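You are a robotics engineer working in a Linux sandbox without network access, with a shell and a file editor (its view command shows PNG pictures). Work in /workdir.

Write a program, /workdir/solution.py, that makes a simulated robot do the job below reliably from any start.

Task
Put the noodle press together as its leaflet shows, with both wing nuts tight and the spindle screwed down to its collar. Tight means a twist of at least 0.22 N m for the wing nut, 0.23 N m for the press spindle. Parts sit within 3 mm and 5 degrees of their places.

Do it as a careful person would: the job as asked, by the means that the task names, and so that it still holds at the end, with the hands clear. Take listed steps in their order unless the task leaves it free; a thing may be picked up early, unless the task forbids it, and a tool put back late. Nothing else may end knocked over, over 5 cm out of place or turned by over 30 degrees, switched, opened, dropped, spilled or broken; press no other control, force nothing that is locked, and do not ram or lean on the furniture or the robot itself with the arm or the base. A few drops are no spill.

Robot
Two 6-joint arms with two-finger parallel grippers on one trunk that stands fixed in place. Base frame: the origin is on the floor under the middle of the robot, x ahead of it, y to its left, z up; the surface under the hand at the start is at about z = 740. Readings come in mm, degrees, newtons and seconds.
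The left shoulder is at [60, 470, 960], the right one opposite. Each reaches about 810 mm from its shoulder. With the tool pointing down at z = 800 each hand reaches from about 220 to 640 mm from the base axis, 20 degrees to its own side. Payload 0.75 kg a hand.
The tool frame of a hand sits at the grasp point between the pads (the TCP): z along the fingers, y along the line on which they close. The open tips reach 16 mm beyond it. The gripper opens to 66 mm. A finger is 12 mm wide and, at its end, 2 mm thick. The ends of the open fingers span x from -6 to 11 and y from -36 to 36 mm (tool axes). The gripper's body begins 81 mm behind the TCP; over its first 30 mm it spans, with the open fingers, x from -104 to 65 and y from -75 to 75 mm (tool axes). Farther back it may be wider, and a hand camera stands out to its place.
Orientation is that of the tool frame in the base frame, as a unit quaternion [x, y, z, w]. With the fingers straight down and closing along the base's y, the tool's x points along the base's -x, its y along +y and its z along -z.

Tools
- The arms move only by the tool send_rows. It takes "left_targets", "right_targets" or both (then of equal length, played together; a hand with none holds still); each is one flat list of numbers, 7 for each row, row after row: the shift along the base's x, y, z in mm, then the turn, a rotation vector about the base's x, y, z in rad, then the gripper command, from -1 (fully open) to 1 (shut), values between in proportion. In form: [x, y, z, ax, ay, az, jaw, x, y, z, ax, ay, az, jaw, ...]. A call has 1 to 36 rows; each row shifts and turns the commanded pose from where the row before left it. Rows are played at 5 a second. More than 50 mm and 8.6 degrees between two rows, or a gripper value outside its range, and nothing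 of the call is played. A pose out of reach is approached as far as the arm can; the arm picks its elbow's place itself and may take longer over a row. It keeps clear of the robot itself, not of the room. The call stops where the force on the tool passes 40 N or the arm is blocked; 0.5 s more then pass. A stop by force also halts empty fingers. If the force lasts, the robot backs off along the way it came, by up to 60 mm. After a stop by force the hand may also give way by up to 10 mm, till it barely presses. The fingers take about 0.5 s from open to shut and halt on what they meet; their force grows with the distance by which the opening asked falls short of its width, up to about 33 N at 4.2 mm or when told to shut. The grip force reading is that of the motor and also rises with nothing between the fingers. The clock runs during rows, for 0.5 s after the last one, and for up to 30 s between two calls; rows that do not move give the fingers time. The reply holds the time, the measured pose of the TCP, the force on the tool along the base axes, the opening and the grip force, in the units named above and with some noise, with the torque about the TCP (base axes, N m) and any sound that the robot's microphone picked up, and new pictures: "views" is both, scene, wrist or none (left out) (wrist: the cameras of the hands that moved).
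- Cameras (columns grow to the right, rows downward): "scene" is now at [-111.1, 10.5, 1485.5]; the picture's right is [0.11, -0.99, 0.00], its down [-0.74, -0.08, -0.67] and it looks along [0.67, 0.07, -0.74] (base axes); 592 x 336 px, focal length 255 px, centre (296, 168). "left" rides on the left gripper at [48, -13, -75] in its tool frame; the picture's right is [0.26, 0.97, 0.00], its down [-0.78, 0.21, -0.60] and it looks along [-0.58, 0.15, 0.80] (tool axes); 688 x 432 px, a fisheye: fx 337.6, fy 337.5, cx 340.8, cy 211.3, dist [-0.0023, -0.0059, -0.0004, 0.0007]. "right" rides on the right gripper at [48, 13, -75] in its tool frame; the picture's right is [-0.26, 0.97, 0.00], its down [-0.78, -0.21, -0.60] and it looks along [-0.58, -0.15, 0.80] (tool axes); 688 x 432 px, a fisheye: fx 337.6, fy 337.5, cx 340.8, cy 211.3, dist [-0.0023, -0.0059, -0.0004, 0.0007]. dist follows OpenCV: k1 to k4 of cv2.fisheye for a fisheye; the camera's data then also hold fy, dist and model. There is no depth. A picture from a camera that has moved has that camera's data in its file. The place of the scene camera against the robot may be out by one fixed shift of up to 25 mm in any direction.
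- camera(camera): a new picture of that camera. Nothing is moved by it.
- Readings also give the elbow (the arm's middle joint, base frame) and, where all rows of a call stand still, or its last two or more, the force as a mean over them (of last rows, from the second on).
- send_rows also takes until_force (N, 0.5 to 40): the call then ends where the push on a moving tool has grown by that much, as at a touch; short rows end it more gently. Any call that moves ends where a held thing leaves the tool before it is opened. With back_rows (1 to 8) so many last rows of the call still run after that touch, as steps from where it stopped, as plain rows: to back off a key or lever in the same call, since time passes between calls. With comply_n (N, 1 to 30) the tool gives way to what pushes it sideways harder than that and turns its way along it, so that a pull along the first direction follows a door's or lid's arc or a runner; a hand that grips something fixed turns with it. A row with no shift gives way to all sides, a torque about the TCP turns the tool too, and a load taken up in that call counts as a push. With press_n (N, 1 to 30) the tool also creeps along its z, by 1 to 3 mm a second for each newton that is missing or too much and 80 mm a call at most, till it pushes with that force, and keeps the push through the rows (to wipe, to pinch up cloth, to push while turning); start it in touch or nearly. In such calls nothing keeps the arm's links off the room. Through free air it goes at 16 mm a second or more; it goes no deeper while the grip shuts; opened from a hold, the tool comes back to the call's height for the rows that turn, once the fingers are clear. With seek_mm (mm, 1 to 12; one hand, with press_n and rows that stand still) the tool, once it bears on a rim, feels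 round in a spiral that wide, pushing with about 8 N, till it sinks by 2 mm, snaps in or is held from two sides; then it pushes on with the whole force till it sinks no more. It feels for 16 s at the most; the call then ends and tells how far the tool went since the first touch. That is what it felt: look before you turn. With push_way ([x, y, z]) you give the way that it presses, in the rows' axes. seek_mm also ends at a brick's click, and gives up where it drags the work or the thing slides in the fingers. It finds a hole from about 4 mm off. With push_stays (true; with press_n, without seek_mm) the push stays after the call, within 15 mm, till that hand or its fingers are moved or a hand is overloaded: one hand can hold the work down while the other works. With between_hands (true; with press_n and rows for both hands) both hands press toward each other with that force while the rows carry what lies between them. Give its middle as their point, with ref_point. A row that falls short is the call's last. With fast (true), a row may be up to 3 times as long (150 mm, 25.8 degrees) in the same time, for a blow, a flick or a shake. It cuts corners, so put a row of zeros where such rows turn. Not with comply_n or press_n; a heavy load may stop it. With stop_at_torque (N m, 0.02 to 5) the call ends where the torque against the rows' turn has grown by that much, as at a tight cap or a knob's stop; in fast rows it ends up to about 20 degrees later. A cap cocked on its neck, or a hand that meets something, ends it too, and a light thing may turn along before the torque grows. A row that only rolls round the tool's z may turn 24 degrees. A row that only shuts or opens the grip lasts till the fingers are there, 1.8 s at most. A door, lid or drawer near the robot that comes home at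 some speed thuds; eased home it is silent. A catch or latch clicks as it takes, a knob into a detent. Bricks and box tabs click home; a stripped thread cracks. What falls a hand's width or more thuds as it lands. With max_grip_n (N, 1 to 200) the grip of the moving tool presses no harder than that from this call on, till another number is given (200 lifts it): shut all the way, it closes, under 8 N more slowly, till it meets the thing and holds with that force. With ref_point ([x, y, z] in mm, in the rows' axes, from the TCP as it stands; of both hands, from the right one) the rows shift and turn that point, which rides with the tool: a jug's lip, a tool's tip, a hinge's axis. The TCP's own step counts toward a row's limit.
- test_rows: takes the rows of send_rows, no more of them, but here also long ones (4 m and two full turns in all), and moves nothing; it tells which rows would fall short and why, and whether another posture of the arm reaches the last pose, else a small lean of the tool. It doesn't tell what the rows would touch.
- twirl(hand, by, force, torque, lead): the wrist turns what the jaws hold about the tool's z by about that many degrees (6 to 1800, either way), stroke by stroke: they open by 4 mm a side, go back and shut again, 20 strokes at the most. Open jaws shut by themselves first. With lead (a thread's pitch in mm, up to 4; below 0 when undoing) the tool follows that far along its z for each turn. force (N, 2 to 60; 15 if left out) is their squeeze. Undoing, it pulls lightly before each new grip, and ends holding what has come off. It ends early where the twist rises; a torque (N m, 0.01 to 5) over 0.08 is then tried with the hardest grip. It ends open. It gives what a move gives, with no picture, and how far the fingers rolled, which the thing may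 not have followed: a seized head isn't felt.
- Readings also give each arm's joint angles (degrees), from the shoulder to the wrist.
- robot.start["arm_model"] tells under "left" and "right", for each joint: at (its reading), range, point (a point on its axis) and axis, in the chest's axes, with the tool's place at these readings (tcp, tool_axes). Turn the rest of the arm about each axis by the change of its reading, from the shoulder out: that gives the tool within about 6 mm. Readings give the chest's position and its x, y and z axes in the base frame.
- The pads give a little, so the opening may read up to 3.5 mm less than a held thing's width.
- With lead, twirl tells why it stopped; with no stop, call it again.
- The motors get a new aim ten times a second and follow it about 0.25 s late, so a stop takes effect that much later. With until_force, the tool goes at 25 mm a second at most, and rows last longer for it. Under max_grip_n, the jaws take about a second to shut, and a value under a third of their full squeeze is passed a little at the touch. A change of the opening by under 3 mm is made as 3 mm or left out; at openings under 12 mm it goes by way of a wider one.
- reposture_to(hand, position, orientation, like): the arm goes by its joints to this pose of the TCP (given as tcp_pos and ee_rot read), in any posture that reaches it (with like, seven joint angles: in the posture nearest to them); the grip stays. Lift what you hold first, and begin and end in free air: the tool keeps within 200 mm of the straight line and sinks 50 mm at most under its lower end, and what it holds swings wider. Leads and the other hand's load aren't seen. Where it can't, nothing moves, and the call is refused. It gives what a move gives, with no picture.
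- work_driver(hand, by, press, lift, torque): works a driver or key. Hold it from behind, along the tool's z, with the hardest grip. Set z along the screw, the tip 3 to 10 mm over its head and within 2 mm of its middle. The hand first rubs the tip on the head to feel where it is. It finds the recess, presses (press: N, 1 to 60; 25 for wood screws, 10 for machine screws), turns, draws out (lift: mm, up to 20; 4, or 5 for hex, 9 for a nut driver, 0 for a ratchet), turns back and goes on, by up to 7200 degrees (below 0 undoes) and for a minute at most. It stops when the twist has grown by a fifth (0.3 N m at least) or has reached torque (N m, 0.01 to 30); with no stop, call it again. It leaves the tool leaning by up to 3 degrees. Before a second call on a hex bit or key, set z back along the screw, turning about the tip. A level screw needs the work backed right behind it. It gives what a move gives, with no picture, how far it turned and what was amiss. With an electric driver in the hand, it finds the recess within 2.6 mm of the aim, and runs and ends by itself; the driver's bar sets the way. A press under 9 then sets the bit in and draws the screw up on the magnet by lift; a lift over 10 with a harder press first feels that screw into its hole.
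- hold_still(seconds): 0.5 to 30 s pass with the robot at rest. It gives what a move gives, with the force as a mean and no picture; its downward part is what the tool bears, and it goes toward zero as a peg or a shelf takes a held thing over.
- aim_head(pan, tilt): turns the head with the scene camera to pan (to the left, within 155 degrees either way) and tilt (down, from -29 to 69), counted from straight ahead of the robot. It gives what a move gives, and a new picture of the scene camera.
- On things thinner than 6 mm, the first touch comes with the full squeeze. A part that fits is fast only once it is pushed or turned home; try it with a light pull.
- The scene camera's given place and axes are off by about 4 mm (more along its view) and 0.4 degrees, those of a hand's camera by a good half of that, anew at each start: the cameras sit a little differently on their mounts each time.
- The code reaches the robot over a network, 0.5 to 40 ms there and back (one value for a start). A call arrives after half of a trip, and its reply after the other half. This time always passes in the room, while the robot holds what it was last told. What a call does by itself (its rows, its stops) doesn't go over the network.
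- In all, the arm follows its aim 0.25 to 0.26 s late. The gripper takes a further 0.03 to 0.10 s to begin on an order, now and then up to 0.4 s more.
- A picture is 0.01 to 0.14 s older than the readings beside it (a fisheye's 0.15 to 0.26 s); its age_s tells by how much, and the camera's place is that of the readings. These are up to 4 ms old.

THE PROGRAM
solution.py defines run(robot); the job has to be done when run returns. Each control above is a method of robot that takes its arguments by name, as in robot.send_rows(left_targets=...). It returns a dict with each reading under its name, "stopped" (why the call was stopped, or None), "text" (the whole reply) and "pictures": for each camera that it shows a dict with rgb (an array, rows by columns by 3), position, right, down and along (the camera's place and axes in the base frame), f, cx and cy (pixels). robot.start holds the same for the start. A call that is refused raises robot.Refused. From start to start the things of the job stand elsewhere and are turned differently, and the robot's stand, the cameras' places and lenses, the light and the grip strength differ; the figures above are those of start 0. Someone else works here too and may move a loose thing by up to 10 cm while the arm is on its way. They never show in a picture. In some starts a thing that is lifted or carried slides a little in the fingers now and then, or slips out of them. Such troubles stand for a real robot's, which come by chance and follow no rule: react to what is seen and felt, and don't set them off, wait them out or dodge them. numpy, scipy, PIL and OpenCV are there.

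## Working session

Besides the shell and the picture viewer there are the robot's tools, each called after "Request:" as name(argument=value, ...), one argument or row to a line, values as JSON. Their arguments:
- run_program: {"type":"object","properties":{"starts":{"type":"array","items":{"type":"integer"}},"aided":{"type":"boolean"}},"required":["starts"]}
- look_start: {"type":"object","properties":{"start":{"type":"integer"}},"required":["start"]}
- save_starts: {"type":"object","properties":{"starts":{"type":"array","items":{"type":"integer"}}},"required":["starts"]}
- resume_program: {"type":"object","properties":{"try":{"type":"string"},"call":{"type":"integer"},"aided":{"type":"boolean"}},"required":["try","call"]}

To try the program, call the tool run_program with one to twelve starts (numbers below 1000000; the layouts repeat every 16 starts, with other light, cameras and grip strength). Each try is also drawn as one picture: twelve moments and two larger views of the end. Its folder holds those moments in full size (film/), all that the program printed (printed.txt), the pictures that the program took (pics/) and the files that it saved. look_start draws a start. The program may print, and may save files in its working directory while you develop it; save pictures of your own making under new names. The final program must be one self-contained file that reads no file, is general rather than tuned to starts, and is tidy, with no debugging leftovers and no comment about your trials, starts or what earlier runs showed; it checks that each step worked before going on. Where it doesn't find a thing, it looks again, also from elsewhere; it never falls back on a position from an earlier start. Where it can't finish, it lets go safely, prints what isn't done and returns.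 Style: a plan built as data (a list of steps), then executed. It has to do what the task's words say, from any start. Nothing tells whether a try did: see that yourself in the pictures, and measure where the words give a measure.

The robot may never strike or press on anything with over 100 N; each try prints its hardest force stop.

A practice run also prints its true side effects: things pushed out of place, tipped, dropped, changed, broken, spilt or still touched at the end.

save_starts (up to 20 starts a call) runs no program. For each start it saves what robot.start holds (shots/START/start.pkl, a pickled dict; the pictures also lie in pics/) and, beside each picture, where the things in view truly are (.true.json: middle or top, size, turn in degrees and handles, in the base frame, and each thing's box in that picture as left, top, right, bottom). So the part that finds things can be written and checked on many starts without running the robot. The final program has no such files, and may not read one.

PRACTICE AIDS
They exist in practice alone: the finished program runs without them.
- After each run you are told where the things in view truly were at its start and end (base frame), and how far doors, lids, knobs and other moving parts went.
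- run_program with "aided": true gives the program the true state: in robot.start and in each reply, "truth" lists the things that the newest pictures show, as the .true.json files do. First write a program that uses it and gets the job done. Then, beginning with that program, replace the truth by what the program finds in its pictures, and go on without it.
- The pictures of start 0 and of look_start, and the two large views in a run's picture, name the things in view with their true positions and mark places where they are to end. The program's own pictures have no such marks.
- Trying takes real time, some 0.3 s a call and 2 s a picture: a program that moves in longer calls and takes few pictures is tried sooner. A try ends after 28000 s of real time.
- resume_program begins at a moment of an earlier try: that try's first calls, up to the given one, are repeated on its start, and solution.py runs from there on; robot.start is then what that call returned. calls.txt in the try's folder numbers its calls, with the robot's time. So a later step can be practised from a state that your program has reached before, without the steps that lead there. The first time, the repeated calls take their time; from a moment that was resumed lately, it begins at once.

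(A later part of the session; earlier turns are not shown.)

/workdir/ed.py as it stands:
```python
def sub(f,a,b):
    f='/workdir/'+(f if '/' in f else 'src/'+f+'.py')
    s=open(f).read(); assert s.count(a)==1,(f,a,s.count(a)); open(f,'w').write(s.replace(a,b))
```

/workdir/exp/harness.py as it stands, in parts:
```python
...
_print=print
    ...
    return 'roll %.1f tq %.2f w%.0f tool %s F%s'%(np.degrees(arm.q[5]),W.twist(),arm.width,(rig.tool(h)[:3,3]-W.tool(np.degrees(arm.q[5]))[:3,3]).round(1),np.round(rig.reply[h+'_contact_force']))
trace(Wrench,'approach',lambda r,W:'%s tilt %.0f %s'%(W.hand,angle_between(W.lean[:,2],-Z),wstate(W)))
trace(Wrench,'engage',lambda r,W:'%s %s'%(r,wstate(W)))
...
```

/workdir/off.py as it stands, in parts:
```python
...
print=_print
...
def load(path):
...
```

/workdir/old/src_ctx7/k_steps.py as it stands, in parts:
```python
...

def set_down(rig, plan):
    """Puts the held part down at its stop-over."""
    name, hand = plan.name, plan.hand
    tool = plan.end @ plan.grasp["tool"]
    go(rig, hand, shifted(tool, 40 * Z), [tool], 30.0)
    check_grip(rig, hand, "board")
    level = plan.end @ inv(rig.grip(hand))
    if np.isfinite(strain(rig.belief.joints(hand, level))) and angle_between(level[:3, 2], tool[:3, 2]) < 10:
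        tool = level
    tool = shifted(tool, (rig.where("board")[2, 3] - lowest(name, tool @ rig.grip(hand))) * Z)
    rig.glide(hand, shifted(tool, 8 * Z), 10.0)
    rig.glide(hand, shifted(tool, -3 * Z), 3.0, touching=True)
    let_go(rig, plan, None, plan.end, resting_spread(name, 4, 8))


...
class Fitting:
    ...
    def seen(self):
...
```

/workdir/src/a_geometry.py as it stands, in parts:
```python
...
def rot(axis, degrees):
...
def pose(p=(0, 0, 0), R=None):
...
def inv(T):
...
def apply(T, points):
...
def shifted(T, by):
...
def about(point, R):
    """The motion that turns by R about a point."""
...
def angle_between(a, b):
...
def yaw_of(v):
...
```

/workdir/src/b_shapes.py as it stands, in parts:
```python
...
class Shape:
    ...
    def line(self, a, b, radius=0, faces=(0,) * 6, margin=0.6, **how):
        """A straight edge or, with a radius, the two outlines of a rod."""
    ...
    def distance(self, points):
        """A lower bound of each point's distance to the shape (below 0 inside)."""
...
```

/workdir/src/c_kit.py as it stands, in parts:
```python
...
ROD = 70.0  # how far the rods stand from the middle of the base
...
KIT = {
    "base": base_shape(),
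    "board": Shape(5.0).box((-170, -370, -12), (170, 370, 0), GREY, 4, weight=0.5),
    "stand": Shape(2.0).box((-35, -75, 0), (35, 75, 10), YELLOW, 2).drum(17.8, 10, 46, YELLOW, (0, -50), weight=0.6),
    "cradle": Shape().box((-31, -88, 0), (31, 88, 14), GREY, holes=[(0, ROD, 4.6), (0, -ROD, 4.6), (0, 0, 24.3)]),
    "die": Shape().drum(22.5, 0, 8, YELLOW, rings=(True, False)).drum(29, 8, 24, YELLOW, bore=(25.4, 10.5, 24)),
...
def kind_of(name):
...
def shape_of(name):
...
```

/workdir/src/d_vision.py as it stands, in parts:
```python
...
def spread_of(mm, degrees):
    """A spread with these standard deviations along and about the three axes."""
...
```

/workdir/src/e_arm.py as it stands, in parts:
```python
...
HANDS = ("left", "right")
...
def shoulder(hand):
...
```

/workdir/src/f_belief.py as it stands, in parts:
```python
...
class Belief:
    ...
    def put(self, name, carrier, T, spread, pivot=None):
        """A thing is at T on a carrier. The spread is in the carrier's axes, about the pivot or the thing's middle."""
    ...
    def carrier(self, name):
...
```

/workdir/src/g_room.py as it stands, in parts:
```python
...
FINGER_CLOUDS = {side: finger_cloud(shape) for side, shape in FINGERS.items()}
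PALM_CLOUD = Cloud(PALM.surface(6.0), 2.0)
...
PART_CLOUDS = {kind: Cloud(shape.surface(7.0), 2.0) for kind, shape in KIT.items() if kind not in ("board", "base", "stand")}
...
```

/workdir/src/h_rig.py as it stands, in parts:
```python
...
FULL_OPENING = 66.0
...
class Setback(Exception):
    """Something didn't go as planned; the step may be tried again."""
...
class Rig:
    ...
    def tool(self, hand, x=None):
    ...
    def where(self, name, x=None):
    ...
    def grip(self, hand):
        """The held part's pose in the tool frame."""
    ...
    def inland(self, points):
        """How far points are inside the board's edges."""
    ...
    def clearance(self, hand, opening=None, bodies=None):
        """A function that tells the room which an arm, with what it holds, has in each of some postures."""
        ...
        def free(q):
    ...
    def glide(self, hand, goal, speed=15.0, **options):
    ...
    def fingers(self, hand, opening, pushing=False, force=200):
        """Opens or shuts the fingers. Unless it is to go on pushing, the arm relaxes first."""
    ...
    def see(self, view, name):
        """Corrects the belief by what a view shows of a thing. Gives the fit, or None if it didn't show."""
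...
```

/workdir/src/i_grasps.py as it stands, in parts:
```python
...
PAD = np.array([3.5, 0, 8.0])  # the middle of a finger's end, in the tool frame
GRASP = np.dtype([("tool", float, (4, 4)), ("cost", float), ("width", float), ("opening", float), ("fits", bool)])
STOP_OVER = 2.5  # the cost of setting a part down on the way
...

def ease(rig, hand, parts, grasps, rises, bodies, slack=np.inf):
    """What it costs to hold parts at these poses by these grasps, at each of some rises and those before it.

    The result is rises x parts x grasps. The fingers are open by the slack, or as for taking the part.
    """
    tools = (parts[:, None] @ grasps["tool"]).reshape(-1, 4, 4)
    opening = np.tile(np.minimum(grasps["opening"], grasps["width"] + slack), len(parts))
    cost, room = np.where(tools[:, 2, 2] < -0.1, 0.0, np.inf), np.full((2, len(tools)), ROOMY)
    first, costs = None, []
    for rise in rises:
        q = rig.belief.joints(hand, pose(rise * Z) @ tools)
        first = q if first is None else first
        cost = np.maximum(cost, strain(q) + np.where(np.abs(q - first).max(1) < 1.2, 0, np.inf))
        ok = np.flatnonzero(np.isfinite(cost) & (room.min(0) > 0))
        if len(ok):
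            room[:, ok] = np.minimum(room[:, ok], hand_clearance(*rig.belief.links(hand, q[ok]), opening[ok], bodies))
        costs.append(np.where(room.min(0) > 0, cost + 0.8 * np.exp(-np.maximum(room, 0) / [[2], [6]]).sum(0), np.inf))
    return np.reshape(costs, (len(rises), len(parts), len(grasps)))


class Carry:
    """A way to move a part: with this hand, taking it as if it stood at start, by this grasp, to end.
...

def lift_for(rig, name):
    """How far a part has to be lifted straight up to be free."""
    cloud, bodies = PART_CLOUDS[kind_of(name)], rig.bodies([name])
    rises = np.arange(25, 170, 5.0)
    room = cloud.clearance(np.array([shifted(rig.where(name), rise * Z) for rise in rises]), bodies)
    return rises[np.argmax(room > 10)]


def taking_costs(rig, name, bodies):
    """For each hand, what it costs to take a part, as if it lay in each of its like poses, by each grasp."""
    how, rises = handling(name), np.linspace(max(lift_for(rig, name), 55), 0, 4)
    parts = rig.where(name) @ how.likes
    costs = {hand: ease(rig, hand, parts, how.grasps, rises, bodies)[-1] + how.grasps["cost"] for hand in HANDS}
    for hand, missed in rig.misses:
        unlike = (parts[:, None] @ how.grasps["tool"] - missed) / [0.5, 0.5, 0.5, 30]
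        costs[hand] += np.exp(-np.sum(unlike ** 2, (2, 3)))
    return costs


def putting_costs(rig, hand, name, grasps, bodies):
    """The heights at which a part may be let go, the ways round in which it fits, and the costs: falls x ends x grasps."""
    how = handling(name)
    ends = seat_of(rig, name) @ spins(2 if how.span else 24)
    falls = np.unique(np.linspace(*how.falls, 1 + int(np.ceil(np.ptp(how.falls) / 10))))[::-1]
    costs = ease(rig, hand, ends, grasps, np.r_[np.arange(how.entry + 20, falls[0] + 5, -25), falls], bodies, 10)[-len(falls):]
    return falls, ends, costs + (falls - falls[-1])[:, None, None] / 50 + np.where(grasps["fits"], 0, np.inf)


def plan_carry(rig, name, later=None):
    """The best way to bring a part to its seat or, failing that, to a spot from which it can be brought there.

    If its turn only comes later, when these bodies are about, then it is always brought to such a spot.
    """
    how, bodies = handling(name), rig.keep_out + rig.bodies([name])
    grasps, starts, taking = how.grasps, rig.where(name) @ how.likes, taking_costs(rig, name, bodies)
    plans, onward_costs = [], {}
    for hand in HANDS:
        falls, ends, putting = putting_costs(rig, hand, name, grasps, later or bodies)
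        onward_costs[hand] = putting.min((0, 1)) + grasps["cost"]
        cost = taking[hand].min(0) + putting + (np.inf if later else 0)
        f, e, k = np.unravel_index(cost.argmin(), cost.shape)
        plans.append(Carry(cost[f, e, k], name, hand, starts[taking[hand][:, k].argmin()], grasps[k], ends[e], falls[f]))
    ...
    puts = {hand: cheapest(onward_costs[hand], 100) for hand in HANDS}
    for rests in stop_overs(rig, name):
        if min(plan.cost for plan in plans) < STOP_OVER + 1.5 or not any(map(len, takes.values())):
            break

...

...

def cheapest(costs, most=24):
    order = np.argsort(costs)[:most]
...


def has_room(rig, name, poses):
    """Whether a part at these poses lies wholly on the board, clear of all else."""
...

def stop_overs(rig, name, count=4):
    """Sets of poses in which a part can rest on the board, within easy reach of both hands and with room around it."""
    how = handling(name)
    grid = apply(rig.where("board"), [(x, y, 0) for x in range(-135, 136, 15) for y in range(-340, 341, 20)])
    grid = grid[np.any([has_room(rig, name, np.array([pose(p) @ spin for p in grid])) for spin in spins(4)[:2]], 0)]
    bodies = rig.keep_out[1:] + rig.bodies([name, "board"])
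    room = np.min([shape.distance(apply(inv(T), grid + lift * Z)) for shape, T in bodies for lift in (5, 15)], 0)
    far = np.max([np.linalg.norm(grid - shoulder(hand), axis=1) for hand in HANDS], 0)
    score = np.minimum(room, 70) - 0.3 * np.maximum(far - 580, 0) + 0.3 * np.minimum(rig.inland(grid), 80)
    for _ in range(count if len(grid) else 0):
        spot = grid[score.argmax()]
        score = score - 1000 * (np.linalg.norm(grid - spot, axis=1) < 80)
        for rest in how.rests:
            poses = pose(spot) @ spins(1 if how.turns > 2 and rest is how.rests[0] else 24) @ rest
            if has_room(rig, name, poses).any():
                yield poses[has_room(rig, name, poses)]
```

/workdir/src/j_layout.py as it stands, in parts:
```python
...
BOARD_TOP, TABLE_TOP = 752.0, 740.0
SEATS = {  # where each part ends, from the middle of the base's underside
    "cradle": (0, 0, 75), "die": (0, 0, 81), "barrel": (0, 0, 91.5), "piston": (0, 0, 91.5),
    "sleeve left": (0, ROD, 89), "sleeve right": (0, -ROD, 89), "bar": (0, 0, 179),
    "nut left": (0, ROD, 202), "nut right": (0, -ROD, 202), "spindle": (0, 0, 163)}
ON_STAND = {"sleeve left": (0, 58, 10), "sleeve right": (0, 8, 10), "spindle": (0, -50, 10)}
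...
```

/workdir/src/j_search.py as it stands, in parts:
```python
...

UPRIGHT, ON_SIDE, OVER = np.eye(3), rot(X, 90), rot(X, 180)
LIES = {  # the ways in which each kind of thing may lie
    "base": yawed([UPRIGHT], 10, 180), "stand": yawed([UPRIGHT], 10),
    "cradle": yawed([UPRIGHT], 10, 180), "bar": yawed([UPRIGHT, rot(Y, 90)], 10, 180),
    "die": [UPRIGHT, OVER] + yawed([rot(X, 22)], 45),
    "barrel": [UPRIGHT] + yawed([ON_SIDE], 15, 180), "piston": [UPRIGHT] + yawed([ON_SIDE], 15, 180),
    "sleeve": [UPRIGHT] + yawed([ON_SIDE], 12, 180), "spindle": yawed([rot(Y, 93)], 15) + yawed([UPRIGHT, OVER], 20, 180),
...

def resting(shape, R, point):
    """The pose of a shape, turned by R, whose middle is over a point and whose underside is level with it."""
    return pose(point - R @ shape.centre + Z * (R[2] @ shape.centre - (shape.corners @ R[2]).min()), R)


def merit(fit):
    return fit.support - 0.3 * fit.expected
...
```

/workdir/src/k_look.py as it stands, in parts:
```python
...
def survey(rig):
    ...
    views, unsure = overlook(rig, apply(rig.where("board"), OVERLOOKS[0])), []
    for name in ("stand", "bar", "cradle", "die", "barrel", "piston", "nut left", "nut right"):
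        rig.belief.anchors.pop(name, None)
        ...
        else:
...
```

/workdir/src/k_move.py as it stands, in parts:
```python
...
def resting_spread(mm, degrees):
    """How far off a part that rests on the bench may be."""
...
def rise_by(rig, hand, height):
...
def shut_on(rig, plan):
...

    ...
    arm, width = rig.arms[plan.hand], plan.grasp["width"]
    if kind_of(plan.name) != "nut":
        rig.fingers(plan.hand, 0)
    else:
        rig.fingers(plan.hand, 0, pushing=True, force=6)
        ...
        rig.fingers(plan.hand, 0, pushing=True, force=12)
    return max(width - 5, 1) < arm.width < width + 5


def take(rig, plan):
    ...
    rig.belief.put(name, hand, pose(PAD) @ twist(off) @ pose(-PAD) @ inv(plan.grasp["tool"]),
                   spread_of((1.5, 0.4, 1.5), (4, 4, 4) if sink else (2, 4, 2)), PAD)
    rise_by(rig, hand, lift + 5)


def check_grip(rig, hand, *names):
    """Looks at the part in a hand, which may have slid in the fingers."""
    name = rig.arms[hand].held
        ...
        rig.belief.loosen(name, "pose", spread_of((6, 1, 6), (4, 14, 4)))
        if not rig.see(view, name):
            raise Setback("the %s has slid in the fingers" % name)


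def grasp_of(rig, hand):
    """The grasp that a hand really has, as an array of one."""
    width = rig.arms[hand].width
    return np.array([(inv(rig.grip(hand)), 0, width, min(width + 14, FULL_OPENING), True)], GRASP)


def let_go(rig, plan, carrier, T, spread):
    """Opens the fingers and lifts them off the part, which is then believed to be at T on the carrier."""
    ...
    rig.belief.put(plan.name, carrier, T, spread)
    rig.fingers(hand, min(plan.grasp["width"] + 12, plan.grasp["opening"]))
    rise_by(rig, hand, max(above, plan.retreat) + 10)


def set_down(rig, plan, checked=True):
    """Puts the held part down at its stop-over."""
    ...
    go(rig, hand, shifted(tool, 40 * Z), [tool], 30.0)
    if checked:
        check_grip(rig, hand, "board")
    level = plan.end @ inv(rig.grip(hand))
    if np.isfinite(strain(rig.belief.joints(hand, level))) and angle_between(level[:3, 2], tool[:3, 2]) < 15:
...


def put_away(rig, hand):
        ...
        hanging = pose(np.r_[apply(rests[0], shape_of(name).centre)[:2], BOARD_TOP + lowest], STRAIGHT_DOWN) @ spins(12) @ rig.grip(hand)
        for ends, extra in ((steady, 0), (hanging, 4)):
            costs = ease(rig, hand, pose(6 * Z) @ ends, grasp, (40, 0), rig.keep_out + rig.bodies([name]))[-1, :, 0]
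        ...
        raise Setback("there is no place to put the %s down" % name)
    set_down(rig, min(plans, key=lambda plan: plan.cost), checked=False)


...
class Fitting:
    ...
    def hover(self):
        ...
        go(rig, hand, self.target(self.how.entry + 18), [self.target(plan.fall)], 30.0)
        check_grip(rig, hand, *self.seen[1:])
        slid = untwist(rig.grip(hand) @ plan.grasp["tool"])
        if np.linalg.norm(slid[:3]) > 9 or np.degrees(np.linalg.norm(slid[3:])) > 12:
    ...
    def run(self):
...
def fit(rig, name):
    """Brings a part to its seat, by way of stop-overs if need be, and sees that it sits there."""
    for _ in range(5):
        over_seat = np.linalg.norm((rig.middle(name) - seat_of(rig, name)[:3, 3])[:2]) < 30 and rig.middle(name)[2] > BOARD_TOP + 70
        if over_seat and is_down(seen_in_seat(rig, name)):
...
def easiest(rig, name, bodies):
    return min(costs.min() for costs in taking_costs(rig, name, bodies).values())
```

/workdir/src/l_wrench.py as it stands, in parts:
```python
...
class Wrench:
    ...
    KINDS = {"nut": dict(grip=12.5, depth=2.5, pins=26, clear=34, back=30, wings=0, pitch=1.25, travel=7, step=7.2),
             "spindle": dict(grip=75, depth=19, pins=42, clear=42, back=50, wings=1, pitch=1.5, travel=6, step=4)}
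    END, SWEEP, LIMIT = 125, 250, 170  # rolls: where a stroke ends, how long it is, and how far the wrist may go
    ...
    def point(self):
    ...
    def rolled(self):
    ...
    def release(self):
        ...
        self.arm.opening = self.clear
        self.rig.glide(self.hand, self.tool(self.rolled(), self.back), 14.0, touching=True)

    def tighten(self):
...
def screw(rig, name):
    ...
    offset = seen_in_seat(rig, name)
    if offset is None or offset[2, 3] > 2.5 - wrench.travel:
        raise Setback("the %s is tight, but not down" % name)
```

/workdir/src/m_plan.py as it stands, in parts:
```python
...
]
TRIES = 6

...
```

```bash
cd /workdir && sed -n 1,14p src/a_geometry.py && python3 - <<'E'
from ed import sub
s=open('src/i_grasps.py').read()
a=s.index('GRASP = np.dtype'); b=s.index('def ease(')
s=s[:a]+'''# A grasp, in the part's frame: the tool's pose as the fingers begin to shut (first) and once they hold; the part's width there;
# the fingers' opening before; and whether it holds the part exactly enough to fit it, or only serves to move it.
GRASP = np.dtype([("first", float, (4, 4)), ("tool", float, (4, 4)), ("cost", float), ("width", float), ("opening", float), ("fits", bool)])
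STOP_OVER = 2.5  # the cost of setting a part down on the way
UPRIGHT, ON_SIDE, OVER = np.eye(3), rot(X, 90), rot(X, 180)


def spins(count):
    return np.array([pose(R=rot(Z, 360 * k / count)) for k in range(count)])


def resting(shape, R, point):
    """The pose of a shape, turned by R, whose middle is over a point and whose underside is level with it."""
    return pose(point - R @ shape.centre + Z * (R[2] @ shape.centre - (shape.corners @ R[2]).min()), R)


def pinches(points, width, opening, leans, closing=X, approach=-Z, fits=True):
    """Grasps with the pads at one of the (x, y, z, cost) points, the tool leaning about the closing line."""
    leans = sorted({sign * lean for lean in leans for sign in (1, -1)})
    upright = np.c_[np.cross(closing, approach), closing, approach]
    tools = [(pose(point[:3], rot(closing, lean) @ upright) @ pose(-PAD), point[3] + 0.3 * (lean / 60) ** 2) for point in points for lean in leans]
    return np.array([(tool, tool, cost, width, opening, fits) for tool, cost in tools], GRASP)


class Handling:
    """How a kind of part is held and fitted.

    turns: how often it is alike in a full turn; length: given if its two ends are alike; rests: how it can lie, besides upright;
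    topples: tilts from which it falls upright; sink: how much lower than the grasp the fingertips feel for what it lies on;
    entry: how far over its seat it begins to go in; falls: the least and the most that it may be let go over its seat;
    span: how far its holes are from its middle; slack: its play in its seat;
    elevations: from how high it is best seen going in, and once it is in.
    """

    def __init__(self, kind, grasps, turns, entry, elevations, slack, falls=(0, 0), span=0, length=0, rests=(), topples=(), sink=0):
        grasps = np.concatenate(grasps)
        self.grasps = grasps[PALM_CLOUD.clearance(grasps["tool"], [(KIT[kind], np.eye(4))]) > 4]
        self.turns, self.entry, self.elevations, self.falls, self.span, self.sink = turns, entry, elevations, falls, span, sink
        self.rests, self.topples = [UPRIGHT, *rests], list(topples)
        self.play = spread_of((slack, slack, 0.5), (0.3, 0.3, 0.3))
        self.likes = spins(turns)
        if length:
            self.likes = np.vstack([self.likes, self.likes @ about(length / 2 * Z, OVER)])


HANDLING = {kind: Handling(kind, **how) for kind, how in {
    "cradle": dict(grasps=[pinches([(x, 0, z, 0.1 * (z - 10)) for x in (-27.6, 27.6) for z in (10.5, 12.5)], 6.7, 26, range(0, 51, 5))],
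                   turns=2, entry=135, elevations=(10, 30), slack=0.3, falls=(0, 100), span=ROD, sink=2.5),
    "die": dict(grasps=[pinches([(0, 0, 19, 0)], 58, 66, range(0, 71, 5)),
                        pinches([(x, 0, 21, 0.8) for x in (-27, 27)], 4, 20, range(0, 56, 5), fits=False),
                        pinches([(0, 0, 11, 0)], 58, 66, range(115, 181, 5), fits=False)],
                turns=24, entry=8, elevations=(22, 30), slack=0.4, topples=[rot(X, 70)]),
    "barrel": dict(grasps=[pinches([(0, 0, 63, 0), (0, 0, 50, 0.1)], 48.8, 66, range(0, 91, 10))],
                   turns=24, entry=15.5, elevations=(20, 30), slack=1.0, length=75, rests=[ON_SIDE]),
    "piston": dict(grasps=[pinches([(0, 0, 52, 0)], 41, 58, range(0, 91, 10)),
                           pinches([(0, 0, z, 0.3) for z in (8, 29)], 41, 58, range(60, 181, 10), fits=False)],
                   turns=24, entry=75, elevations=(18, 58), slack=0.6, falls=(36, 42), rests=[ON_SIDE]),
    "sleeve": dict(grasps=[pinches([(0, 0, 76, 0), (0, 0, 60, 0.2)], 21.4, 38, range(0, 91, 10))],
                   turns=24, entry=121, elevations=(10, 30), slack=0.6, falls=(0, 30), length=90, rests=[ON_SIDE]),
    "bar": dict(grasps=[pinches([(0, y, 12, (y / 50) ** 2) for y in range(-45, 46, 15)], 32, 50, range(0, 56, 5)),
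                        *(pinches([(7, 0, 8, 0)], 16, 30, range(0, 56, 5), closing, -X, False) for closing in (Z, -Z))],
                turns=2, entry=31, elevations=(10, 25), slack=0.3, span=ROD, topples=[rot(Y, 50)], sink=2.5),
    "nut": dict(grasps=[pinches([(0, y, 16, 0.1 * abs(y) + abs(roll) / 40) for y in (-6, -2, 2, 6)], 39, 52, range(0, 151, 5 + abs(roll) // 5),
                                rot(Z, roll) @ X) for roll in (-10, 0, 10)],
                turns=2, entry=8, elevations=(12, 20), slack=0.3, falls=(0, 2), rests=[ON_SIDE], sink=7),
    "spindle": dict(grasps=[pinches([(0, y, 73, abs(y) / 50) for y in (-15, 0, 15)], 16, 34, range(0, 56, 5)),
                            pinches([(x, 0, 39.5, 1) for x in (-3, 3)], 17.4, 34, range(55, 131, 5), Y)],
                    turns=2, entry=29.5, elevations=(25, 20), slack=0.3, falls=(0, 10), rests=[rot(Y, 91)]),
}.items()}


def handling(name):
    return HANDLING[kind_of(name)]


def rough_grasps(rig, name):
    """More ways to take a part that is hard to reach: a nut across its hub from any side, all else with the tool askew."""
    T = rig.where(name)
    if kind_of(name) == "nut":
        hub, foot = apply(T, 7 * Z), apply(T, KIT["nut"].corners)[:, 2].min()
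        points = [(*apply(inv(T), np.r_[hub[:2], foot + height]), height / 12) for height in (12, 16, 21)]
        grasps = np.concatenate([pinches(points, opening - 18, opening, range(0, 61, 6), spin[:3, 0] @ T[:3, :3], -T[2, :3], False)
                                 for spin in spins(24) for opening in (42, 58)])
    else:
        turns = [(tilt, twist, back) for tilt in (-26, -13, 0, 13, 26) for twist in (-25, 0, 25) for back in (0, 5) if tilt or twist]
        grasps = np.tile(handling(name).grasps, (len(turns), 1))
        for askew, (tilt, twist, back) in zip(grasps, turns):
            askew["first"] = askew["tool"] @ about(PAD, rot(X, tilt) @ rot(Z, twist)) @ pose(-back * Z)
            askew["cost"] += 1 + (abs(tilt) + abs(twist)) / 40 + back / 5
        grasps = grasps.ravel()
        grasps["fits"] = False
    room = [FINGER_CLOUDS[side].clearance(np.array([tool @ pose(side * opening / 2 * Y) for tool, opening in grasps[["first", "opening"]]]),
                                          [(shape_of(name), np.eye(4))]) for side in (1, -1)]
    return grasps[np.min(room, 0) > 2]


'''+s[b:]
a=s.index('def lift_for('); b=s.index('def cheapest(')
s=s[:a]+'''def lift_for(rig, name):
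    """How far a part has to be lifted straight up to be free."""
    cloud, bodies = PART_CLOUDS[kind_of(name)], rig.bodies([name])
    rises = np.arange(25, 220, 5.0)
    room = cloud.clearance(np.array([shifted(rig.where(name), rise * Z) for rise in rises]), bodies)
    return rises[np.argmax(room > 10)]


def taking_costs(rig, name, bodies):
    """Grasps and, for each hand, what it costs to take a part by them, as if it lay in each of its like poses."""
    how, rises = handling(name), np.linspace(max(lift_for(rig, name), 55), 0, 4)
    parts = rig.where(name) @ how.likes

    def costs_of(grasps):
        before = grasps.copy()
        before["tool"] = grasps["first"]
        costs = {hand: ease(rig, hand, parts, before, rises, bodies)[-1] + grasps["cost"] for hand in HANDS}
        for hand, missed in rig.misses:
            costs[hand] += np.exp(-np.sum(((parts[:, None] @ grasps["first"] - missed) / [0.5, 0.5, 0.5, 30]) ** 2, (2, 3)))
        return grasps, costs

    grasps, costs = costs_of(how.grasps)
    return (grasps, costs) if min(cost.min() for cost in costs.values()) < 2 else costs_of(np.r_[grasps, rough_grasps(rig, name)])


def plan_carry(rig, name, later=None):
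    """The best way to bring a part to its seat or, failing that, to a spot from which it can be brought there.

    If its turn only comes later, when these bodies are about, then it is always brought to such a spot.
    """
    how, bodies = handling(name), rig.keep_out + rig.bodies([name])
    grasps, taking = taking_costs(rig, name, bodies)

    def carry_by(hand, k, cost, end, fall=None):
        start = rig.where(name) @ how.likes[taking[hand][:, k].argmin()] @ grasps[k]["first"] @ inv(grasps[k]["tool"])
        return Carry(cost, name, hand, start, grasps[k], end, fall)

    plans, onward_costs = [], {}
    for hand in HANDS:
        falls, ends, putting = putting_costs(rig, hand, name, how.grasps, later or bodies)
        onward_costs[hand] = putting.min((0, 1)) + how.grasps["cost"]
        cost = taking[hand].min(0)[:len(how.grasps)] + putting + (np.inf if later else 0)
        f, e, k = np.unravel_index(cost.argmin(), cost.shape)
        plans.append(carry_by(hand, k, cost[f, e, k], ends[e], falls[f]))
    takes = {hand: cheapest(taking[hand].min(0)) for hand in HANDS}
    puts = {hand: cheapest(onward_costs[hand], 100) for hand in HANDS}
    for rests, steady in stop_overs(rig, name):
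        if min(plan.cost for plan in plans) < STOP_OVER + 1.5 or not any(map(len, takes.values())):
            break

        def there(hand, chosen, around):
            alike = (rests[:, None] @ how.likes).reshape(-1, 4, 4)
            return ease(rig, hand, alike, grasps[chosen], (50, 0), around)[-1].reshape(len(rests), len(how.likes), -1)

        onward = np.full(len(rests), 6 + angle_between(rests[0, :3, 2], Z) / 45)  # with one more stop-over
        for hand in HANDS if steady else ():
            cost = there(hand, puts[hand], later or bodies) + onward_costs[hand][puts[hand]]
            onward = np.minimum(onward, cost.min((1, 2), initial=np.inf))
        for hand in filter(lambda hand: len(takes[hand]), HANDS):
            cost = there(hand, takes[hand], bodies) + taking[hand].min(0)[takes[hand]] + onward[:, None, None] + STOP_OVER
            r, s, k = np.unravel_index(cost.argmin(), cost.shape)
            plans.append(carry_by(hand, takes[hand][k], cost[r, s, k], rests[r] @ how.likes[s]))
    plan = min(plans, key=lambda plan: plan.cost)
    if not np.isfinite(plan.cost):
        raise Setback("there is no way to take the " + name)
    return plan


'''+s[b:]
a=s.index('def stop_overs(')
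s=s[:a]+'''def stop_overs(rig, name, count=4):
    """Sets of poses in which a part can be let go on the board, in easy reach and with room around it; and whether it then stays so."""
    how, shape = handling(name), shape_of(name)
    grid = apply(rig.where("board"), [(x, y, 0) for x in range(-135, 136, 15) for y in range(-340, 341, 20)])
    grid = grid[np.any([has_room(rig, name, np.array([pose(p) @ spin for p in grid])) for spin in spins(4)[:2]], 0)]
    bodies = rig.keep_out[1:] + rig.bodies([name, "board"])
    room = np.min([body.distance(apply(inv(T), grid + lift * Z)) for body, T in bodies for lift in (5, 15)], 0)
    far = np.max([np.linalg.norm(grid - shoulder(hand), axis=1) for hand in HANDS], 0)
    score = np.minimum(room, 70) - 0.3 * np.maximum(far - 580, 0) + 0.3 * np.minimum(rig.inland(grid), 80)
    steady = how.rests + [rig.where(name)[:3, :3]] * (kind_of(name) == "nut" and rig.belief.carrier(name) is None)
    for _ in range(count if len(grid) else 0):
        spot = grid[score.argmax()]
        score = score - 1000 * (np.linalg.norm(grid - spot, axis=1) < 80)
        for k, R in enumerate(steady + how.topples):
            poses = pose(spot) @ spins(1 if how.turns > 2 and R is UPRIGHT else 24) @ resting(shape, R, np.zeros(3))
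            if has_room(rig, name, poses).any():
                yield poses[has_room(rig, name, poses)], k < len(steady)
'''
open('src/i_grasps.py','w').write(s)
sub('j_search','''UPRIGHT, ON_SIDE, OVER = np.eye(3), rot(X, 90), rot(X, 180)
''','')
sub('j_search','''def resting(shape, R, point):
    """The pose of a shape, turned by R, whose middle is over a point and whose underside is level with it."""
    return pose(point - R @ shape.centre + Z * (R[2] @ shape.centre - (shape.corners @ R[2]).min()), R)


''','')
sub('j_layout','"spindle": (0, 0, 163)','"spindle": (0, 0, 165.5)')
sub('l_wrench','"spindle": dict(grip=75, depth=19, pins=42, clear=42, back=50, wings=1, pitch=1.5, travel=6,','"spindle": dict(grip=75, depth=19, pins=42, clear=42, back=50, wings=1, pitch=1.5, travel=8.5,')
sub('l_wrench','offset[2, 3] > 2.5 - wrench.travel','offset[2, 3] > 1.5 - wrench.travel')
sub('l_wrench','''    for _ in range(5):
        if wrench.run():''','''    for _ in range(8):
        if wrench.run():''')
sub('l_wrench','''        self.rig.glide(self.hand, self.tool(self.rolled(), self.back), 14.0, touching=True)
''','''        for _ in range(3):  # a call ends early when the part is felt to leave the fingers
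            if self.rig.glide(self.hand, self.tool(self.rolled(), self.back), 14.0, touching=True):
                break
''')
sub('k_move','''    return max(width - 5, 1) < arm.width < width + 5
''','''    return abs(arm.width - width) < 5 if plan.grasp["fits"] else arm.width > 1.5
''')
sub('k_move','''    if kind_of(plan.name) != "nut":
        rig.fingers(plan.hand, 0)
''','''    if kind_of(plan.name) != "nut":
        rig.fingers(plan.hand, 0, pushing=not plan.grasp["fits"])
''')
sub('k_move','''                   spread_of((1.5, 0.4, 1.5), (4, 4, 4) if sink else (2, 4, 2)), PAD)
    rise_by(rig, hand, lift + 5)
''','''                   spread_of((1.5, 0.4, 1.5), (4, 4, 4) if kind_of(name) == "nut" else (2, 4, 2)), PAD)
    height = rig.tool(hand)[2, 3]
    rise_by(rig, hand, lift + 5)
    if rig.tool(hand)[2, 3] < height + lift / 3:
        let_go(rig, plan, None, rig.where(name), resting_spread(4, 8))
        raise Setback("the %s doesn't come free" % name)
''')
sub('k_move','''    """Looks at the part in a hand, which may have slid in the fingers."""''','''    """Looks at the part in a hand, which may have slid in the fingers. True if it was seen."""''')
sub('k_move','''        if not rig.see(view, name):
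            raise Setback("the %s has slid in the fingers" % name)
''','''        rig.see(view, name)
    return bool(view.found[name])
''')
sub('k_move','''        check_grip(rig, hand, *self.seen[1:])
''','''        if not check_grip(rig, hand, *self.seen[1:]):
            raise Setback("the %s has slid in the fingers" % self.name)
''')
sub('k_move','''    width = rig.arms[hand].width
    return np.array([(inv(rig.grip(hand)), 0, width,''','''    tool, width = inv(rig.grip(hand)), rig.arms[hand].width
    return np.array([(tool, tool, 0, width,''')
sub('k_move','''min(plan.grasp["width"] + 12, plan.grasp["opening"]))''','''arm.width + 13)''')
sub('k_move','def set_down(rig, plan, checked=True):','def set_down(rig, plan):')
sub('k_move','''    if checked:
        check_grip(rig, hand, "board")
''','''    check_grip(rig, hand, "board")
''')
sub('k_move',', checked=False)',')')
sub('k_move','''    for rests in stop_overs(rig, name):
        steady = (rests''','''    for rests, steady in stop_overs(rig, name):
        alike = (rests''')
sub('k_move','((steady, 0), (hanging, 4))','((alike, 0 if steady else 3), (hanging, 4))')
sub('k_move','taking_costs(rig, name, bodies).values())','taking_costs(rig, name, bodies)[1].values())')
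sub('m_plan','TRIES = 6','TRIES = 8')
E
cat > fuzz.py <<'E'
"""fuzz.py name n seed: random lies of a part at its own step; can it be planned to its seat?"""
from off import *
import off,sys
off.print=lambda *a,**k:None
name,N=sys.argv[1],int(sys.argv[2]); rnd=np.random.default_rng(int(sys.argv[3])); k=3+list(SEATS).index(name)
cps=[p[5:] for p in sorted(glob.glob('runs/03[48]_*/cp_%02d.pkl'%k))]; shape=shape_of(name); hops=[]; slow=0
for i in range(N):
    cp=cps[rnd.integers(len(cps))]; rig=load(cp); L=LIES[kind_of(name)]
    if kind_of(name)=='spindle': L=L[:24]
    if kind_of(name)=='die': L=L[:2]
    while 1:
        p=apply(rig.where('board'),np.r_[rnd.uniform(-165,165),rnd.uniform(-360,360),0]); R=rot(Z,rnd.uniform(0,360))@L[rnd.integers(len(L))]; T=resting(shape,R,p)
        if PART_CLOUDS[kind_of(name)].clearance(T[None],rig.keep_out[1:]+rig.bodies([name,'board']))[0]>0: break
    rig.belief.put(name,None,T,spread_of(1,1)); tr_=[]
    for hop in range(4):
        t=time.time()
        try: plan=plan_carry(rig,name)
        except Setback: tr_.append('NOWAY'); break
        finally: slow=max(slow,time.time()-t)
        tr_.append('%.1f'%plan.cost)
        if plan.fall is not None: break
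        E=plan.end
        if any(abs(E[2,2]-R_[2,2])<1e-3 for R_ in handling(name).topples): E=resting(shape,rot(Z,yaw_of(E[:3,1])-90),np.r_[apply(E,shape.centre)[:2],BOARD_TOP])
        rig.belief.put(name,None,E,spread_of(1,1))
    else: tr_.append('LOOP')
    if tr_[-1] in('NOWAY','LOOP'): _print('  ',cp[9:11],'base',rig.where('board')[:2,3].astype(int),'rel',(p-rig.where('board')[:3,3])[:2].astype(int),'tilt %.0f'%angle_between(R[:,2],Z),'gap %.0f'%PART_CLOUDS[kind_of(name)].clearance(T[None],rig.bodies([name,'board']))[0],' '.join(tr_))
    else: hops.append(hop)
_print(name,'ok',len(hops),'of',N,'hops',np.bincount(hops),'slowest %.0f s'%slow)
E
(OMP_NUM_THREADS=1 timeout 550 python3 fuzz.py cradle 25 1 > /tmp/f1 2>&1; OMP_NUM_THREADS=1 timeout 250 python3 fuzz.py bar 20 1 >> /tmp/f1 2>&1 ) & OMP_NUM_THREADS=1 timeout 550 python3 fuzz.py "nut left" 40 1; wait; cat /tmp/f1
```

```text
from contextlib import suppress
from itertools import islice

import cv2
import numpy as np
from scipy.spatial import ConvexHull, cKDTree
from scipy.spatial.transform import Rotation

# ------------------------------------------------------------------ geometry
# Lengths are in mm. A pose is a 4 x 4 matrix.
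X, Y, Z = np.eye(3)


def unit(v):
Traceback (most recent call last):
  File "/workdir/fuzz.py", line 17, in <module>
    try: plan=plan_carry(rig,name)
              ~~~~~~~~~~^^^^^^^^^^
  File "<string>", line 2492, in g
  File "<string>", line 1461, in plan_carry
NameError: name 'putting_costs' is not defined. Did you mean: 'taking_costs'?
Traceback (most recent call last):
  File "/workdir/fuzz.py", line 17, in <module>
    try: plan=plan_carry(rig,name)
              ~~~~~~~~~~^^^^^^^^^^
  File "<string>", line 2492, in g
  File "<string>", line 1461, in plan_carry
NameError: name 'putting_costs' is not defined. Did you mean: 'taking_costs'?Traceback (most recent call last):
  File "/workdir/fuzz.py", line 17, in <module>
    try: plan=plan_carry(rig,name)
              ~~~~~~~~~~^^^^^^^^^^
  File "<string>", line 2492, in g
  File "<string>", line 1461, in plan_carry
NameError: name 'putting_costs' is not defined. Did you mean: 'taking_costs'?
```

```bash
cd /workdir && python3 - <<'E'
o=open('old/src_ctx9/i_grasps.py').read(); f=o[o.index('def putting_costs('):o.index('def plan_carry(')]
s=open('src/i_grasps.py').read(); i=s.index('def plan_carry('); open('src/i_grasps.py','w').write(s[:i]+f+s[i:])
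E
(OMP_NUM_THREADS=1 timeout 300 python3 fuzz.py cradle 25 1 > /tmp/f1 2>&1; OMP_NUM_THREADS=1 timeout 250 python3 fuzz.py bar 20 1 >> /tmp/f1 2>&1 ) & OMP_NUM_THREADS=1 timeout 550 python3 fuzz.py "nut left" 40 1; wait; cat /tmp/f1
```

```text
Traceback (most recent call last):
  File "/workdir/fuzz.py", line 26, in <module>
    if tr_[-1] in('NOWAY','LOOP'): _print('  ',cp[9:11],'base',rig.where('board')[:2,3].astype(int),'rel',(p-rig.where('board')[:3,3])[:2].astype(int),'tilt %.0f'%angle_between(R[:,2],Z),'gap %.0f'%PART_CLOUDS[kind_of(name)].clearance(T[None],rig.bodies([name,'board']))[0],' '.join(tr_))
                                   ^^^^^^
NameError: name '_print' is not defined. Did you mean: 'print'?
Traceback (most recent call last):
  File "/workdir/fuzz.py", line 26, in <module>
    if tr_[-1] in('NOWAY','LOOP'): _print('  ',cp[9:11],'base',rig.where('board')[:2,3].astype(int),'rel',(p-rig.where('board')[:3,3])[:2].astype(int),'tilt %.0f'%angle_between(R[:,2],Z),'gap %.0f'%PART_CLOUDS[kind_of(name)].clearance(T[None],rig.bodies([name,'board']))[0],' '.join(tr_))
                                   ^^^^^^
NameError: name '_print' is not defined. Did you mean: 'print'?Traceback (most recent call last):
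  File "/workdir/fuzz.py", line 26, in <module>
    if tr_[-1] in('NOWAY','LOOP'): _print('  ',cp[9:11],'base',rig.where('board')[:2,3].astype(int),'rel',(p-rig.where('board')[:3,3])[:2].astype(int),'tilt %.0f'%angle_between(R[:,2],Z),'gap %.0f'%PART_CLOUDS[kind_of(name)].clearance(T[None],rig.bodies([name,'board']))[0],' '.join(tr_))
                                   ^^^^^^
NameError: name '_print' is not defined. Did you mean: 'print'?
```

```bash
cd /workdir && sed -i 's/_print(/print(/g' fuzz.py; export OMP_NUM_THREADS=1 PYTHONUNBUFFERED=1; (timeout 300 python3 fuzz.py cradle 25 1 > /tmp/f1 2>&1;  timeout 250 python3 fuzz.py bar 20 1 >> /tmp/f1 2>&1 ) &  timeout 550 python3 fuzz.py "nut left" 40 1; wait; cat /tmp/f1
```

```text
   27 base [461  88] rel [ 81 -41] tilt 90 gap 5 NOWAY
nut left ok 39 of 40 hops [28 11] slowest 8 s
   14 base [504  -6] rel [112   8] tilt 0 gap 8 NOWAY
cradle ok 24 of 25 hops [21  3] slowest 0 s
   10 base [510 -57] rel [153 160] tilt 90 gap 15 NOWAY
bar ok 19 of 20 hops [ 7 12] slowest 1 s
```

```bash
cd /workdir && export OMP_NUM_THREADS=1 PYTHONUNBUFFERED=1; (for n in cradle die barrel piston; do timeout 140 python3 fuzz.py $n 60 2 | tail -6; done > /tmp/f1 2>&1 ) &  for n in "sleeve right" spindle "nut right"; do timeout 180 python3 fuzz.py "$n" 60 2 | tail -7; done; wait; cat /tmp/f1;  cat > /tmp/t.py <<'E'
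from off import *
for path,name in (('038_start18/cp_10.pkl','nut left'),('038_start22/cp_10.pkl','nut left'),('038_start22/cp_10.pkl','nut right'),('038_start30/cp_11.pkl','nut right')):
    rig=load(path); plan_carry(rig,name)
rig=load('038_start29/cp_03.pkl'); rig.belief.put('cradle',None,rig.where('board')@pose((141,1,0),rot(Z,5)),spread_of(1,1)); plan_carry(rig,'cradle')
E
python3 /tmp/t.py
```

```text
   27 base [461  88] rel [119 -44] tilt 90 gap 14 NOWAY
   27 base [461  88] rel [122 -63] tilt 90 gap 14 NOWAY
sleeve right ok 58 of 60 hops [51  7] slowest 15 s
   30 base [501  -7] rel [119 -44] tilt 93 gap 11 NOWAY
   13 base [507  96] rel [106  34] tilt 93 gap 10 NOWAY
   13 base [507  96] rel [106 -30] tilt 93 gap 14 NOWAY
spindle ok 57 of 60 hops [49  8] slowest 4 s
nut right ok 60 of 60 hops [47 13] slowest 9 s
   29 base [504  90] rel [140 -20] tilt 0 gap 15 NOWAY
   14 base [504  -6] rel [106 -29] tilt 0 gap 0 NOWAY
   30 base [501  -7] rel [124 -34] tilt 0 gap 6 NOWAY
   13 base [507  96] rel [ 138 -124] tilt 0 gap 7 NOWAY
   27 base [461  88] rel [106  66] tilt 0 gap 12 NOWAY
cradle ok 55 of 60 hops [51  4] slowest 0 s
   13 base [507  96] rel [ 147 -182] tilt 180 gap 9 NOWAY
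   17 base [358  93] rel [ 143 -104] tilt 180 gap 15 NOWAY
   13 base [507  96] rel [138 -11] tilt 180 gap 15 NOWAY
   18 base [461  40] rel [ 102 -114] tilt 180 gap 5 NOWAY
   21 base [ 402 -117] rel [108 -92] tilt 180 gap 15 NOWAY
die ok 50 of 60 hops [22 28] slowest 2 s
   27 base [461  88] rel [110 -82] tilt 90 gap 5 NOWAY
   27 base [461  88] rel [122 -63] tilt 90 gap 15 NOWAY
barrel ok 58 of 60 hops [54  4] slowest 7 s
   30 base [501  -7] rel [106  33] tilt 90 gap 15 NOWAY
   11 base [458  94] rel [122 -62] tilt 90 gap 15 NOWAY
piston ok 58 of 60 hops [44 14] slowest 7 s
    plan_carry PLAN nut left r 5.9 VIA[365 -23 761] pt[-4 12  7] w40 take 54/-105 put 39/-166 (7s)
    plan_carry PLAN nut left r 5.1 VIA[370 -11 761] pt[2 7 7] w24 take 18/165 put 32/172 (5s)
    plan_carry PLAN nut right r 5.8 VIA[371 -69 761] pt[-3 12  7] w40 take 18/-150 put 29/152 (5s)
    plan_carry PLAN nut right r 5.0 VIA[375 -95 761] pt[1 3 7] w24 take 12/-90 put 4/-109 (6s)Traceback (most recent call last):
  File "/tmp/t.py", line 4, in <module>
    rig=load('038_start29/cp_03.pkl'); rig.belief.put('cradle',None,rig.where('board')@pose((141,1,0),rot(Z,5)),spread_of(1,1)); plan_carry(rig,'cradle')
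                                                                                                                                 ~~~~~~~~~~^^^^^^^^^^^^^^
  File "<string>", line 2501, in g
  File "<string>", line 1495, in plan_carry
off.Setback: there is no way to take the cradle
```

```bash
cd /workdir && python3 - <<'E'
from ed import sub
sub('i_grasps','''        turns = [(tilt, twist, back) for tilt in (-26, -13, 0, 13, 26) for twist in (-25, 0, 25) for back in (0, 5) if tilt or twist]
        grasps = np.tile(handling(name).grasps, (len(turns), 1))
        for askew, (tilt, twist, back) in zip(grasps, turns):
            askew["first"] = askew["tool"] @ about(PAD, rot(X, tilt) @ rot(Z, twist)) @ pose(-back * Z)
            askew["cost"] += 1 + (abs(tilt) + abs(twist)) / 40 + back / 5
''','''        ways = [(tilt, roll, back) for tilt in range(-26, 27, 13) for roll in range(-44, 45, 22) for back in (0, 5) if tilt or roll]
        grasps = np.tile(handling(name).grasps, (len(ways), 1))
        for askew, (tilt, roll, back) in zip(grasps, ways):
            askew["first"] = askew["tool"] @ about(PAD, rot(X, tilt) @ rot(Z, roll)) @ pose(-back * Z)
            askew["cost"] += 1 + (abs(tilt) + abs(roll)) / 40 + back / 5
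            askew["opening"] = np.minimum(askew["opening"] + abs(roll) / 3, FULL_OPENING)
''')
E
export OMP_NUM_THREADS=1 PYTHONUNBUFFERED=1; (for n in cradle bar; do timeout 200 python3 fuzz.py $n 60 2 | tail -6; done > /tmp/f1 2>&1 ) &  for n in "sleeve right" spindle; do timeout 250 python3 fuzz.py "$n" 60 2 | tail -7; done; wait; cat /tmp/f1; sed -i '2,3d' /tmp/t.py; python3 /tmp/t.py 2>&1 | tail -1
```

```text
   27 base [461  88] rel [119 -44] tilt 90 gap 14 NOWAY
   27 base [461  88] rel [122 -63] tilt 90 gap 14 NOWAY
sleeve right ok 58 of 60 hops [51  7] slowest 18 s
   30 base [501  -7] rel [119 -44] tilt 93 gap 11 NOWAY
   13 base [507  96] rel [106  34] tilt 93 gap 10 NOWAY
   13 base [507  96] rel [106 -30] tilt 93 gap 14 NOWAY
spindle ok 57 of 60 hops [49  8] slowest 5 s
   29 base [504  90] rel [140 -20] tilt 0 gap 15 NOWAY
   14 base [504  -6] rel [106 -29] tilt 0 gap 0 NOWAY
   30 base [501  -7] rel [124 -34] tilt 0 gap 6 NOWAY
   13 base [507  96] rel [ 138 -124] tilt 0 gap 7 NOWAY
   27 base [461  88] rel [106  66] tilt 0 gap 12 NOWAY
cradle ok 55 of 60 hops [51  4] slowest 0 s
   27 base [461  88] rel [119 -44] tilt 90 gap 15 NOWAY
bar ok 59 of 60 hops [29 30] slowest 2 s
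off.Setback: there is no way to take the cradle
```

```bash
cd /workdir && cat > /tmp/t.py <<'E'
from off import *
import off
rig=load('038_start29/cp_03.pkl'); name='cradle'; rig.belief.put('cradle',None,rig.where('board')@pose((141,1,0),rot(Z,5)),spread_of(1,1))
g=rough_grasps(rig,name); print(len(g),len(handling(name).grasps)*48, lift_for(rig,name))
b=g.copy(); b['tool']=g['first']; parts=rig.where(name)@handling(name).likes
B=lambda n:[(shape_of(n),rig.where(n))]
for tag,bod in (('none',[]),('board',B('board')),('board+base',B('board')+B('base')),('board+keep',B('board')+rig.keep_out),('all',rig.keep_out+rig.bodies([name]))):
    c=ease(rig,'left',parts,b,(55,30,0),bod)[-1]; print(tag,np.isfinite(c).sum(),c.min())
print(len(list(stop_overs(rig,name))))
E
python3 /tmp/t.py; grep -h leaflet -A12 shots/*/pics/000_scene.true.json | tr -d ' \n' | sed 's/"name"/\n/g' | grep leaflet | cut -c1-120 | head; python3 lay.py | grep "leaflet\|press board" | cut -c1-80 | grep -B1 leaflet
```

```text
180 4032 25.0
none 89 0.06611046639523731
board 0 inf
board+base 0 inf
board+keep 0 inf
all 0 inf
4
:"noodlepressleaflet","centre":[653.0,194.0,873.0],"size":[420.0,193.0,265.0],"yaw":-88.0,"tilt":0,"foot_top_z":[740.0,1
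:"noodlepressleaflet","centre":[757.0,39.0,873.0],"size":[420.0,193.0,265.0],"yaw":-86.0,"tilt":0,"foot_top_z":[740.0,10
:"noodlepressleaflet","centre":[732.0,-23.0,873.0],"size":[420.0,193.0,265.0],"yaw":-87.0,"tilt":0,"foot_top_z":[740.0,1
:"noodlepressleaflet","centre":[730.0,10.0,873.0],"size":[420.0,193.0,265.0],"yaw":-101.0,"tilt":0,"foot_top_z":[740.0,1
:"noodlepressleaflet","centre":[722.0,-21.0,873.0],"size":[420.0,193.0,265.0],"yaw":-91.0,"tilt":0,"foot_top_z":[740.0,1
:"noodlepressleaflet","centre":[709.0,22.0,873.0],"size":[420.0,193.0,265.0],"yaw":-95.0,"tilt":0,"foot_top_z":[740.0,10
:"noodlepressleaflet","centre":[707.0,-94.0,873.0],"size":[420.0,193.0,265.0],"yaw":-90.0,"tilt":0,"foot_top_z":[740.0,1
    noodle press board [357, 90, 746] [740, 340, 12] -90.0 0 [740.0, 752.0] 
    noodle press leaflet [653, 194, 873] [420, 193, 265] -88.0 0 [740.0, 1005.0]
--
    noodle press board [407, -10, 746] [740, 340, 12] -90.0 0 [740.0, 752.0] 
    noodle press leaflet [722, -21, 873] [420, 193, 265] -91.0 0 [740.0, 1005.0]
    noodle press board [407, 40, 746] [740, 340, 12] -90.0 0 [740.0, 752.0] 
    noodle press leaflet [709, 22, 873] [420, 193, 265] -95.0 0 [740.0, 1005.0] 
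--
    noodle press board [407, -110, 746] [740, 340, 12] -90.0 0 [740.0, 752.0] 
    noodle press leaflet [707, -94, 873] [420, 193, 265] -90.0 0 [740.0, 1005.0]
--
    noodle press board [457, 90, 746] [740, 340, 12] -90.0 0 [740.0, 752.0] 
    noodle press leaflet [757, 39, 873] [420, 193, 265] -86.0 0 [740.0, 1005.0] 
    noodle press board [407, -10, 746] [740, 340, 12] -90.0 0 [740.0, 752.0] 
    noodle press leaflet [732, -23, 873] [420, 193, 265] -87.0 0 [740.0, 1005.0]
--
    noodle press board [407, 40, 746] [740, 340, 12] -90.0 0 [740.0, 752.0] 
    noodle press leaflet [730, 10, 873] [420, 193, 265] -101.0 0 [740.0, 1005.0]
```

```bash
cd /workdir && sed -n '/def distance/,/def surface/p' src/b_shapes.py; cat > /tmp/t2.py <<'E'
from off import *
g=handling('cradle').grasps; K=[(KIT['cradle'],np.eye(4))]
def room(T,o): return [round(float(FINGER_CLOUDS[s].clearance((T@pose(s*o/2*Y))[None],K)[0]),1) for s in (1,-1)]
for k in (31,36,40):
    print(angle_between(g[k]['tool'][:3,2],-Z),room(g[k]['tool'],26),[(t,r,room(g[k]['tool']@about(PAD,rot(X,t)@rot(Z,r))@pose(-5*Z),26+abs(r)/3)) for t,r in ((13,0),(26,0),(-26,0),(0,22),(0,44))])
E
python3 /tmp/t2.py
```

```text
    def distance(self, points):
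        """A lower bound of each point's distance to the shape (below 0 inside)."""
        best = np.full(len(points), np.inf)
        for kind, data, _, _ in self.solids:
            if kind == "drum":
                out = np.hypot(points[:, 0] - data[0][0], points[:, 1] - data[0][1]) - data[1]
                up = np.maximum(data[2] - points[:, 2], points[:, 2] - data[3])
                gap = np.where((out > 0) & (up > 0), np.hypot(out, up), np.maximum(out, up))
            else:
                gap = (points @ data[0].T - data[1]).max(1)
            best = np.minimum(best, gap)
        return best

    def surface(self, reach):
0.0 [-7.9, 8.6] [(13, 0, [-7.3, 7.2]), (26, 0, [-8.2, 6.1]), (-26, 0, [0.2, 5.8]), (0, 22, [-5.9, 8.8]), (0, 44, [-5.9, 6.1])]
24.99999999999999 [-8.0, 8.6] [(13, 0, [-8.0, 6.4]), (26, 0, [-8.2, 5.5]), (-26, 0, [-2.1, 5.8]), (0, 22, [-8.0, 9.0]), (0, 44, [-7.9, 6.8])]
45.00000000000001 [-8.4, 8.6] [(13, 0, [-8.1, 4.6]), (26, 0, [-8.7, 2.7]), (-26, 0, [-4.0, 5.8]), (0, 22, [-8.4, 9.0]), (0, 44, [-8.9, 7.6])]
```

```bash
cd /workdir && sed -n '/def cast/,/def distance/p' src/b_shapes.py | grep -n "holes" ; python3 - <<'E'
from ed import sub
sub('b_shapes','''    def distance(self, points):
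        """A lower bound of each point's distance to the shape (below 0 inside)."""
        best = np.full(len(points), np.inf)
        for kind, data, _, _ in self.solids:''','''    def distance(self, points, hollow=False):
        """A lower bound of each point's distance to the shape (below 0 inside). Its holes only count if it is taken as hollow."""
        best = np.full(len(points), np.inf)
        for kind, data, holes, _ in self.solids:''')
sub('b_shapes','''                gap = (points @ data[0].T - data[1]).max(1)
''','''                gap = (points @ data[0].T - data[1]).max(1)
            for centre, radius, bottom, _ in holes if hollow else ():
                gap = np.maximum(gap, np.minimum(radius - np.linalg.norm(points[:, :2] - centre, axis=1), points[:, 2] - bottom))
''')
sub('i_grasps','''    room = [FINGER_CLOUDS[side].clearance(np.array([tool @ pose(side * opening / 2 * Y) for tool, opening in grasps[["first", "opening"]]]),
                                          [(shape_of(name), np.eye(4))]) for side in (1, -1)]
    return grasps[np.min(room, 0) > 2]
''','''    tips = np.vstack([cloud.groups.reshape(-1, 4)[:, :3] + 0.01 * side * Y for side, cloud in FINGER_CLOUDS.items()])
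    tips = tips[tips[:, 2] > -20]
    return grasps[[shape_of(name).distance(apply(tool, tips + np.sign(tips * Y) * opening / 2), True).min() > 2.5
                   for tool, opening in grasps[["first", "opening"]]]]
''')
E
python3 /tmp/t.py; export OMP_NUM_THREADS=1 PYTHONUNBUFFERED=1; timeout 400 python3 fuzz.py cradle 100 2
```

```text
9:        for kind, data, holes, its_colour in self.solids:
14:            for centre, radius, z0, z1 in holes:
1641 4032 25.0
none 313 0.06611046639523731
board 43 0.21821316303705673
board+base 4 0.9097268588794645
board+keep 43 0.21821316303705673
all 4 0.9097268588794645
4
   30 base [501  -7] rel [124 -34] tilt 0 gap 6 NOWAY
   13 base [507  96] rel [ 138 -124] tilt 0 gap 7 NOWAY
   14 base [504  -6] rel [106 -15] tilt 0 gap 1 NOWAY
cradle ok 97 of 100 hops [87 10] slowest 1 s
```

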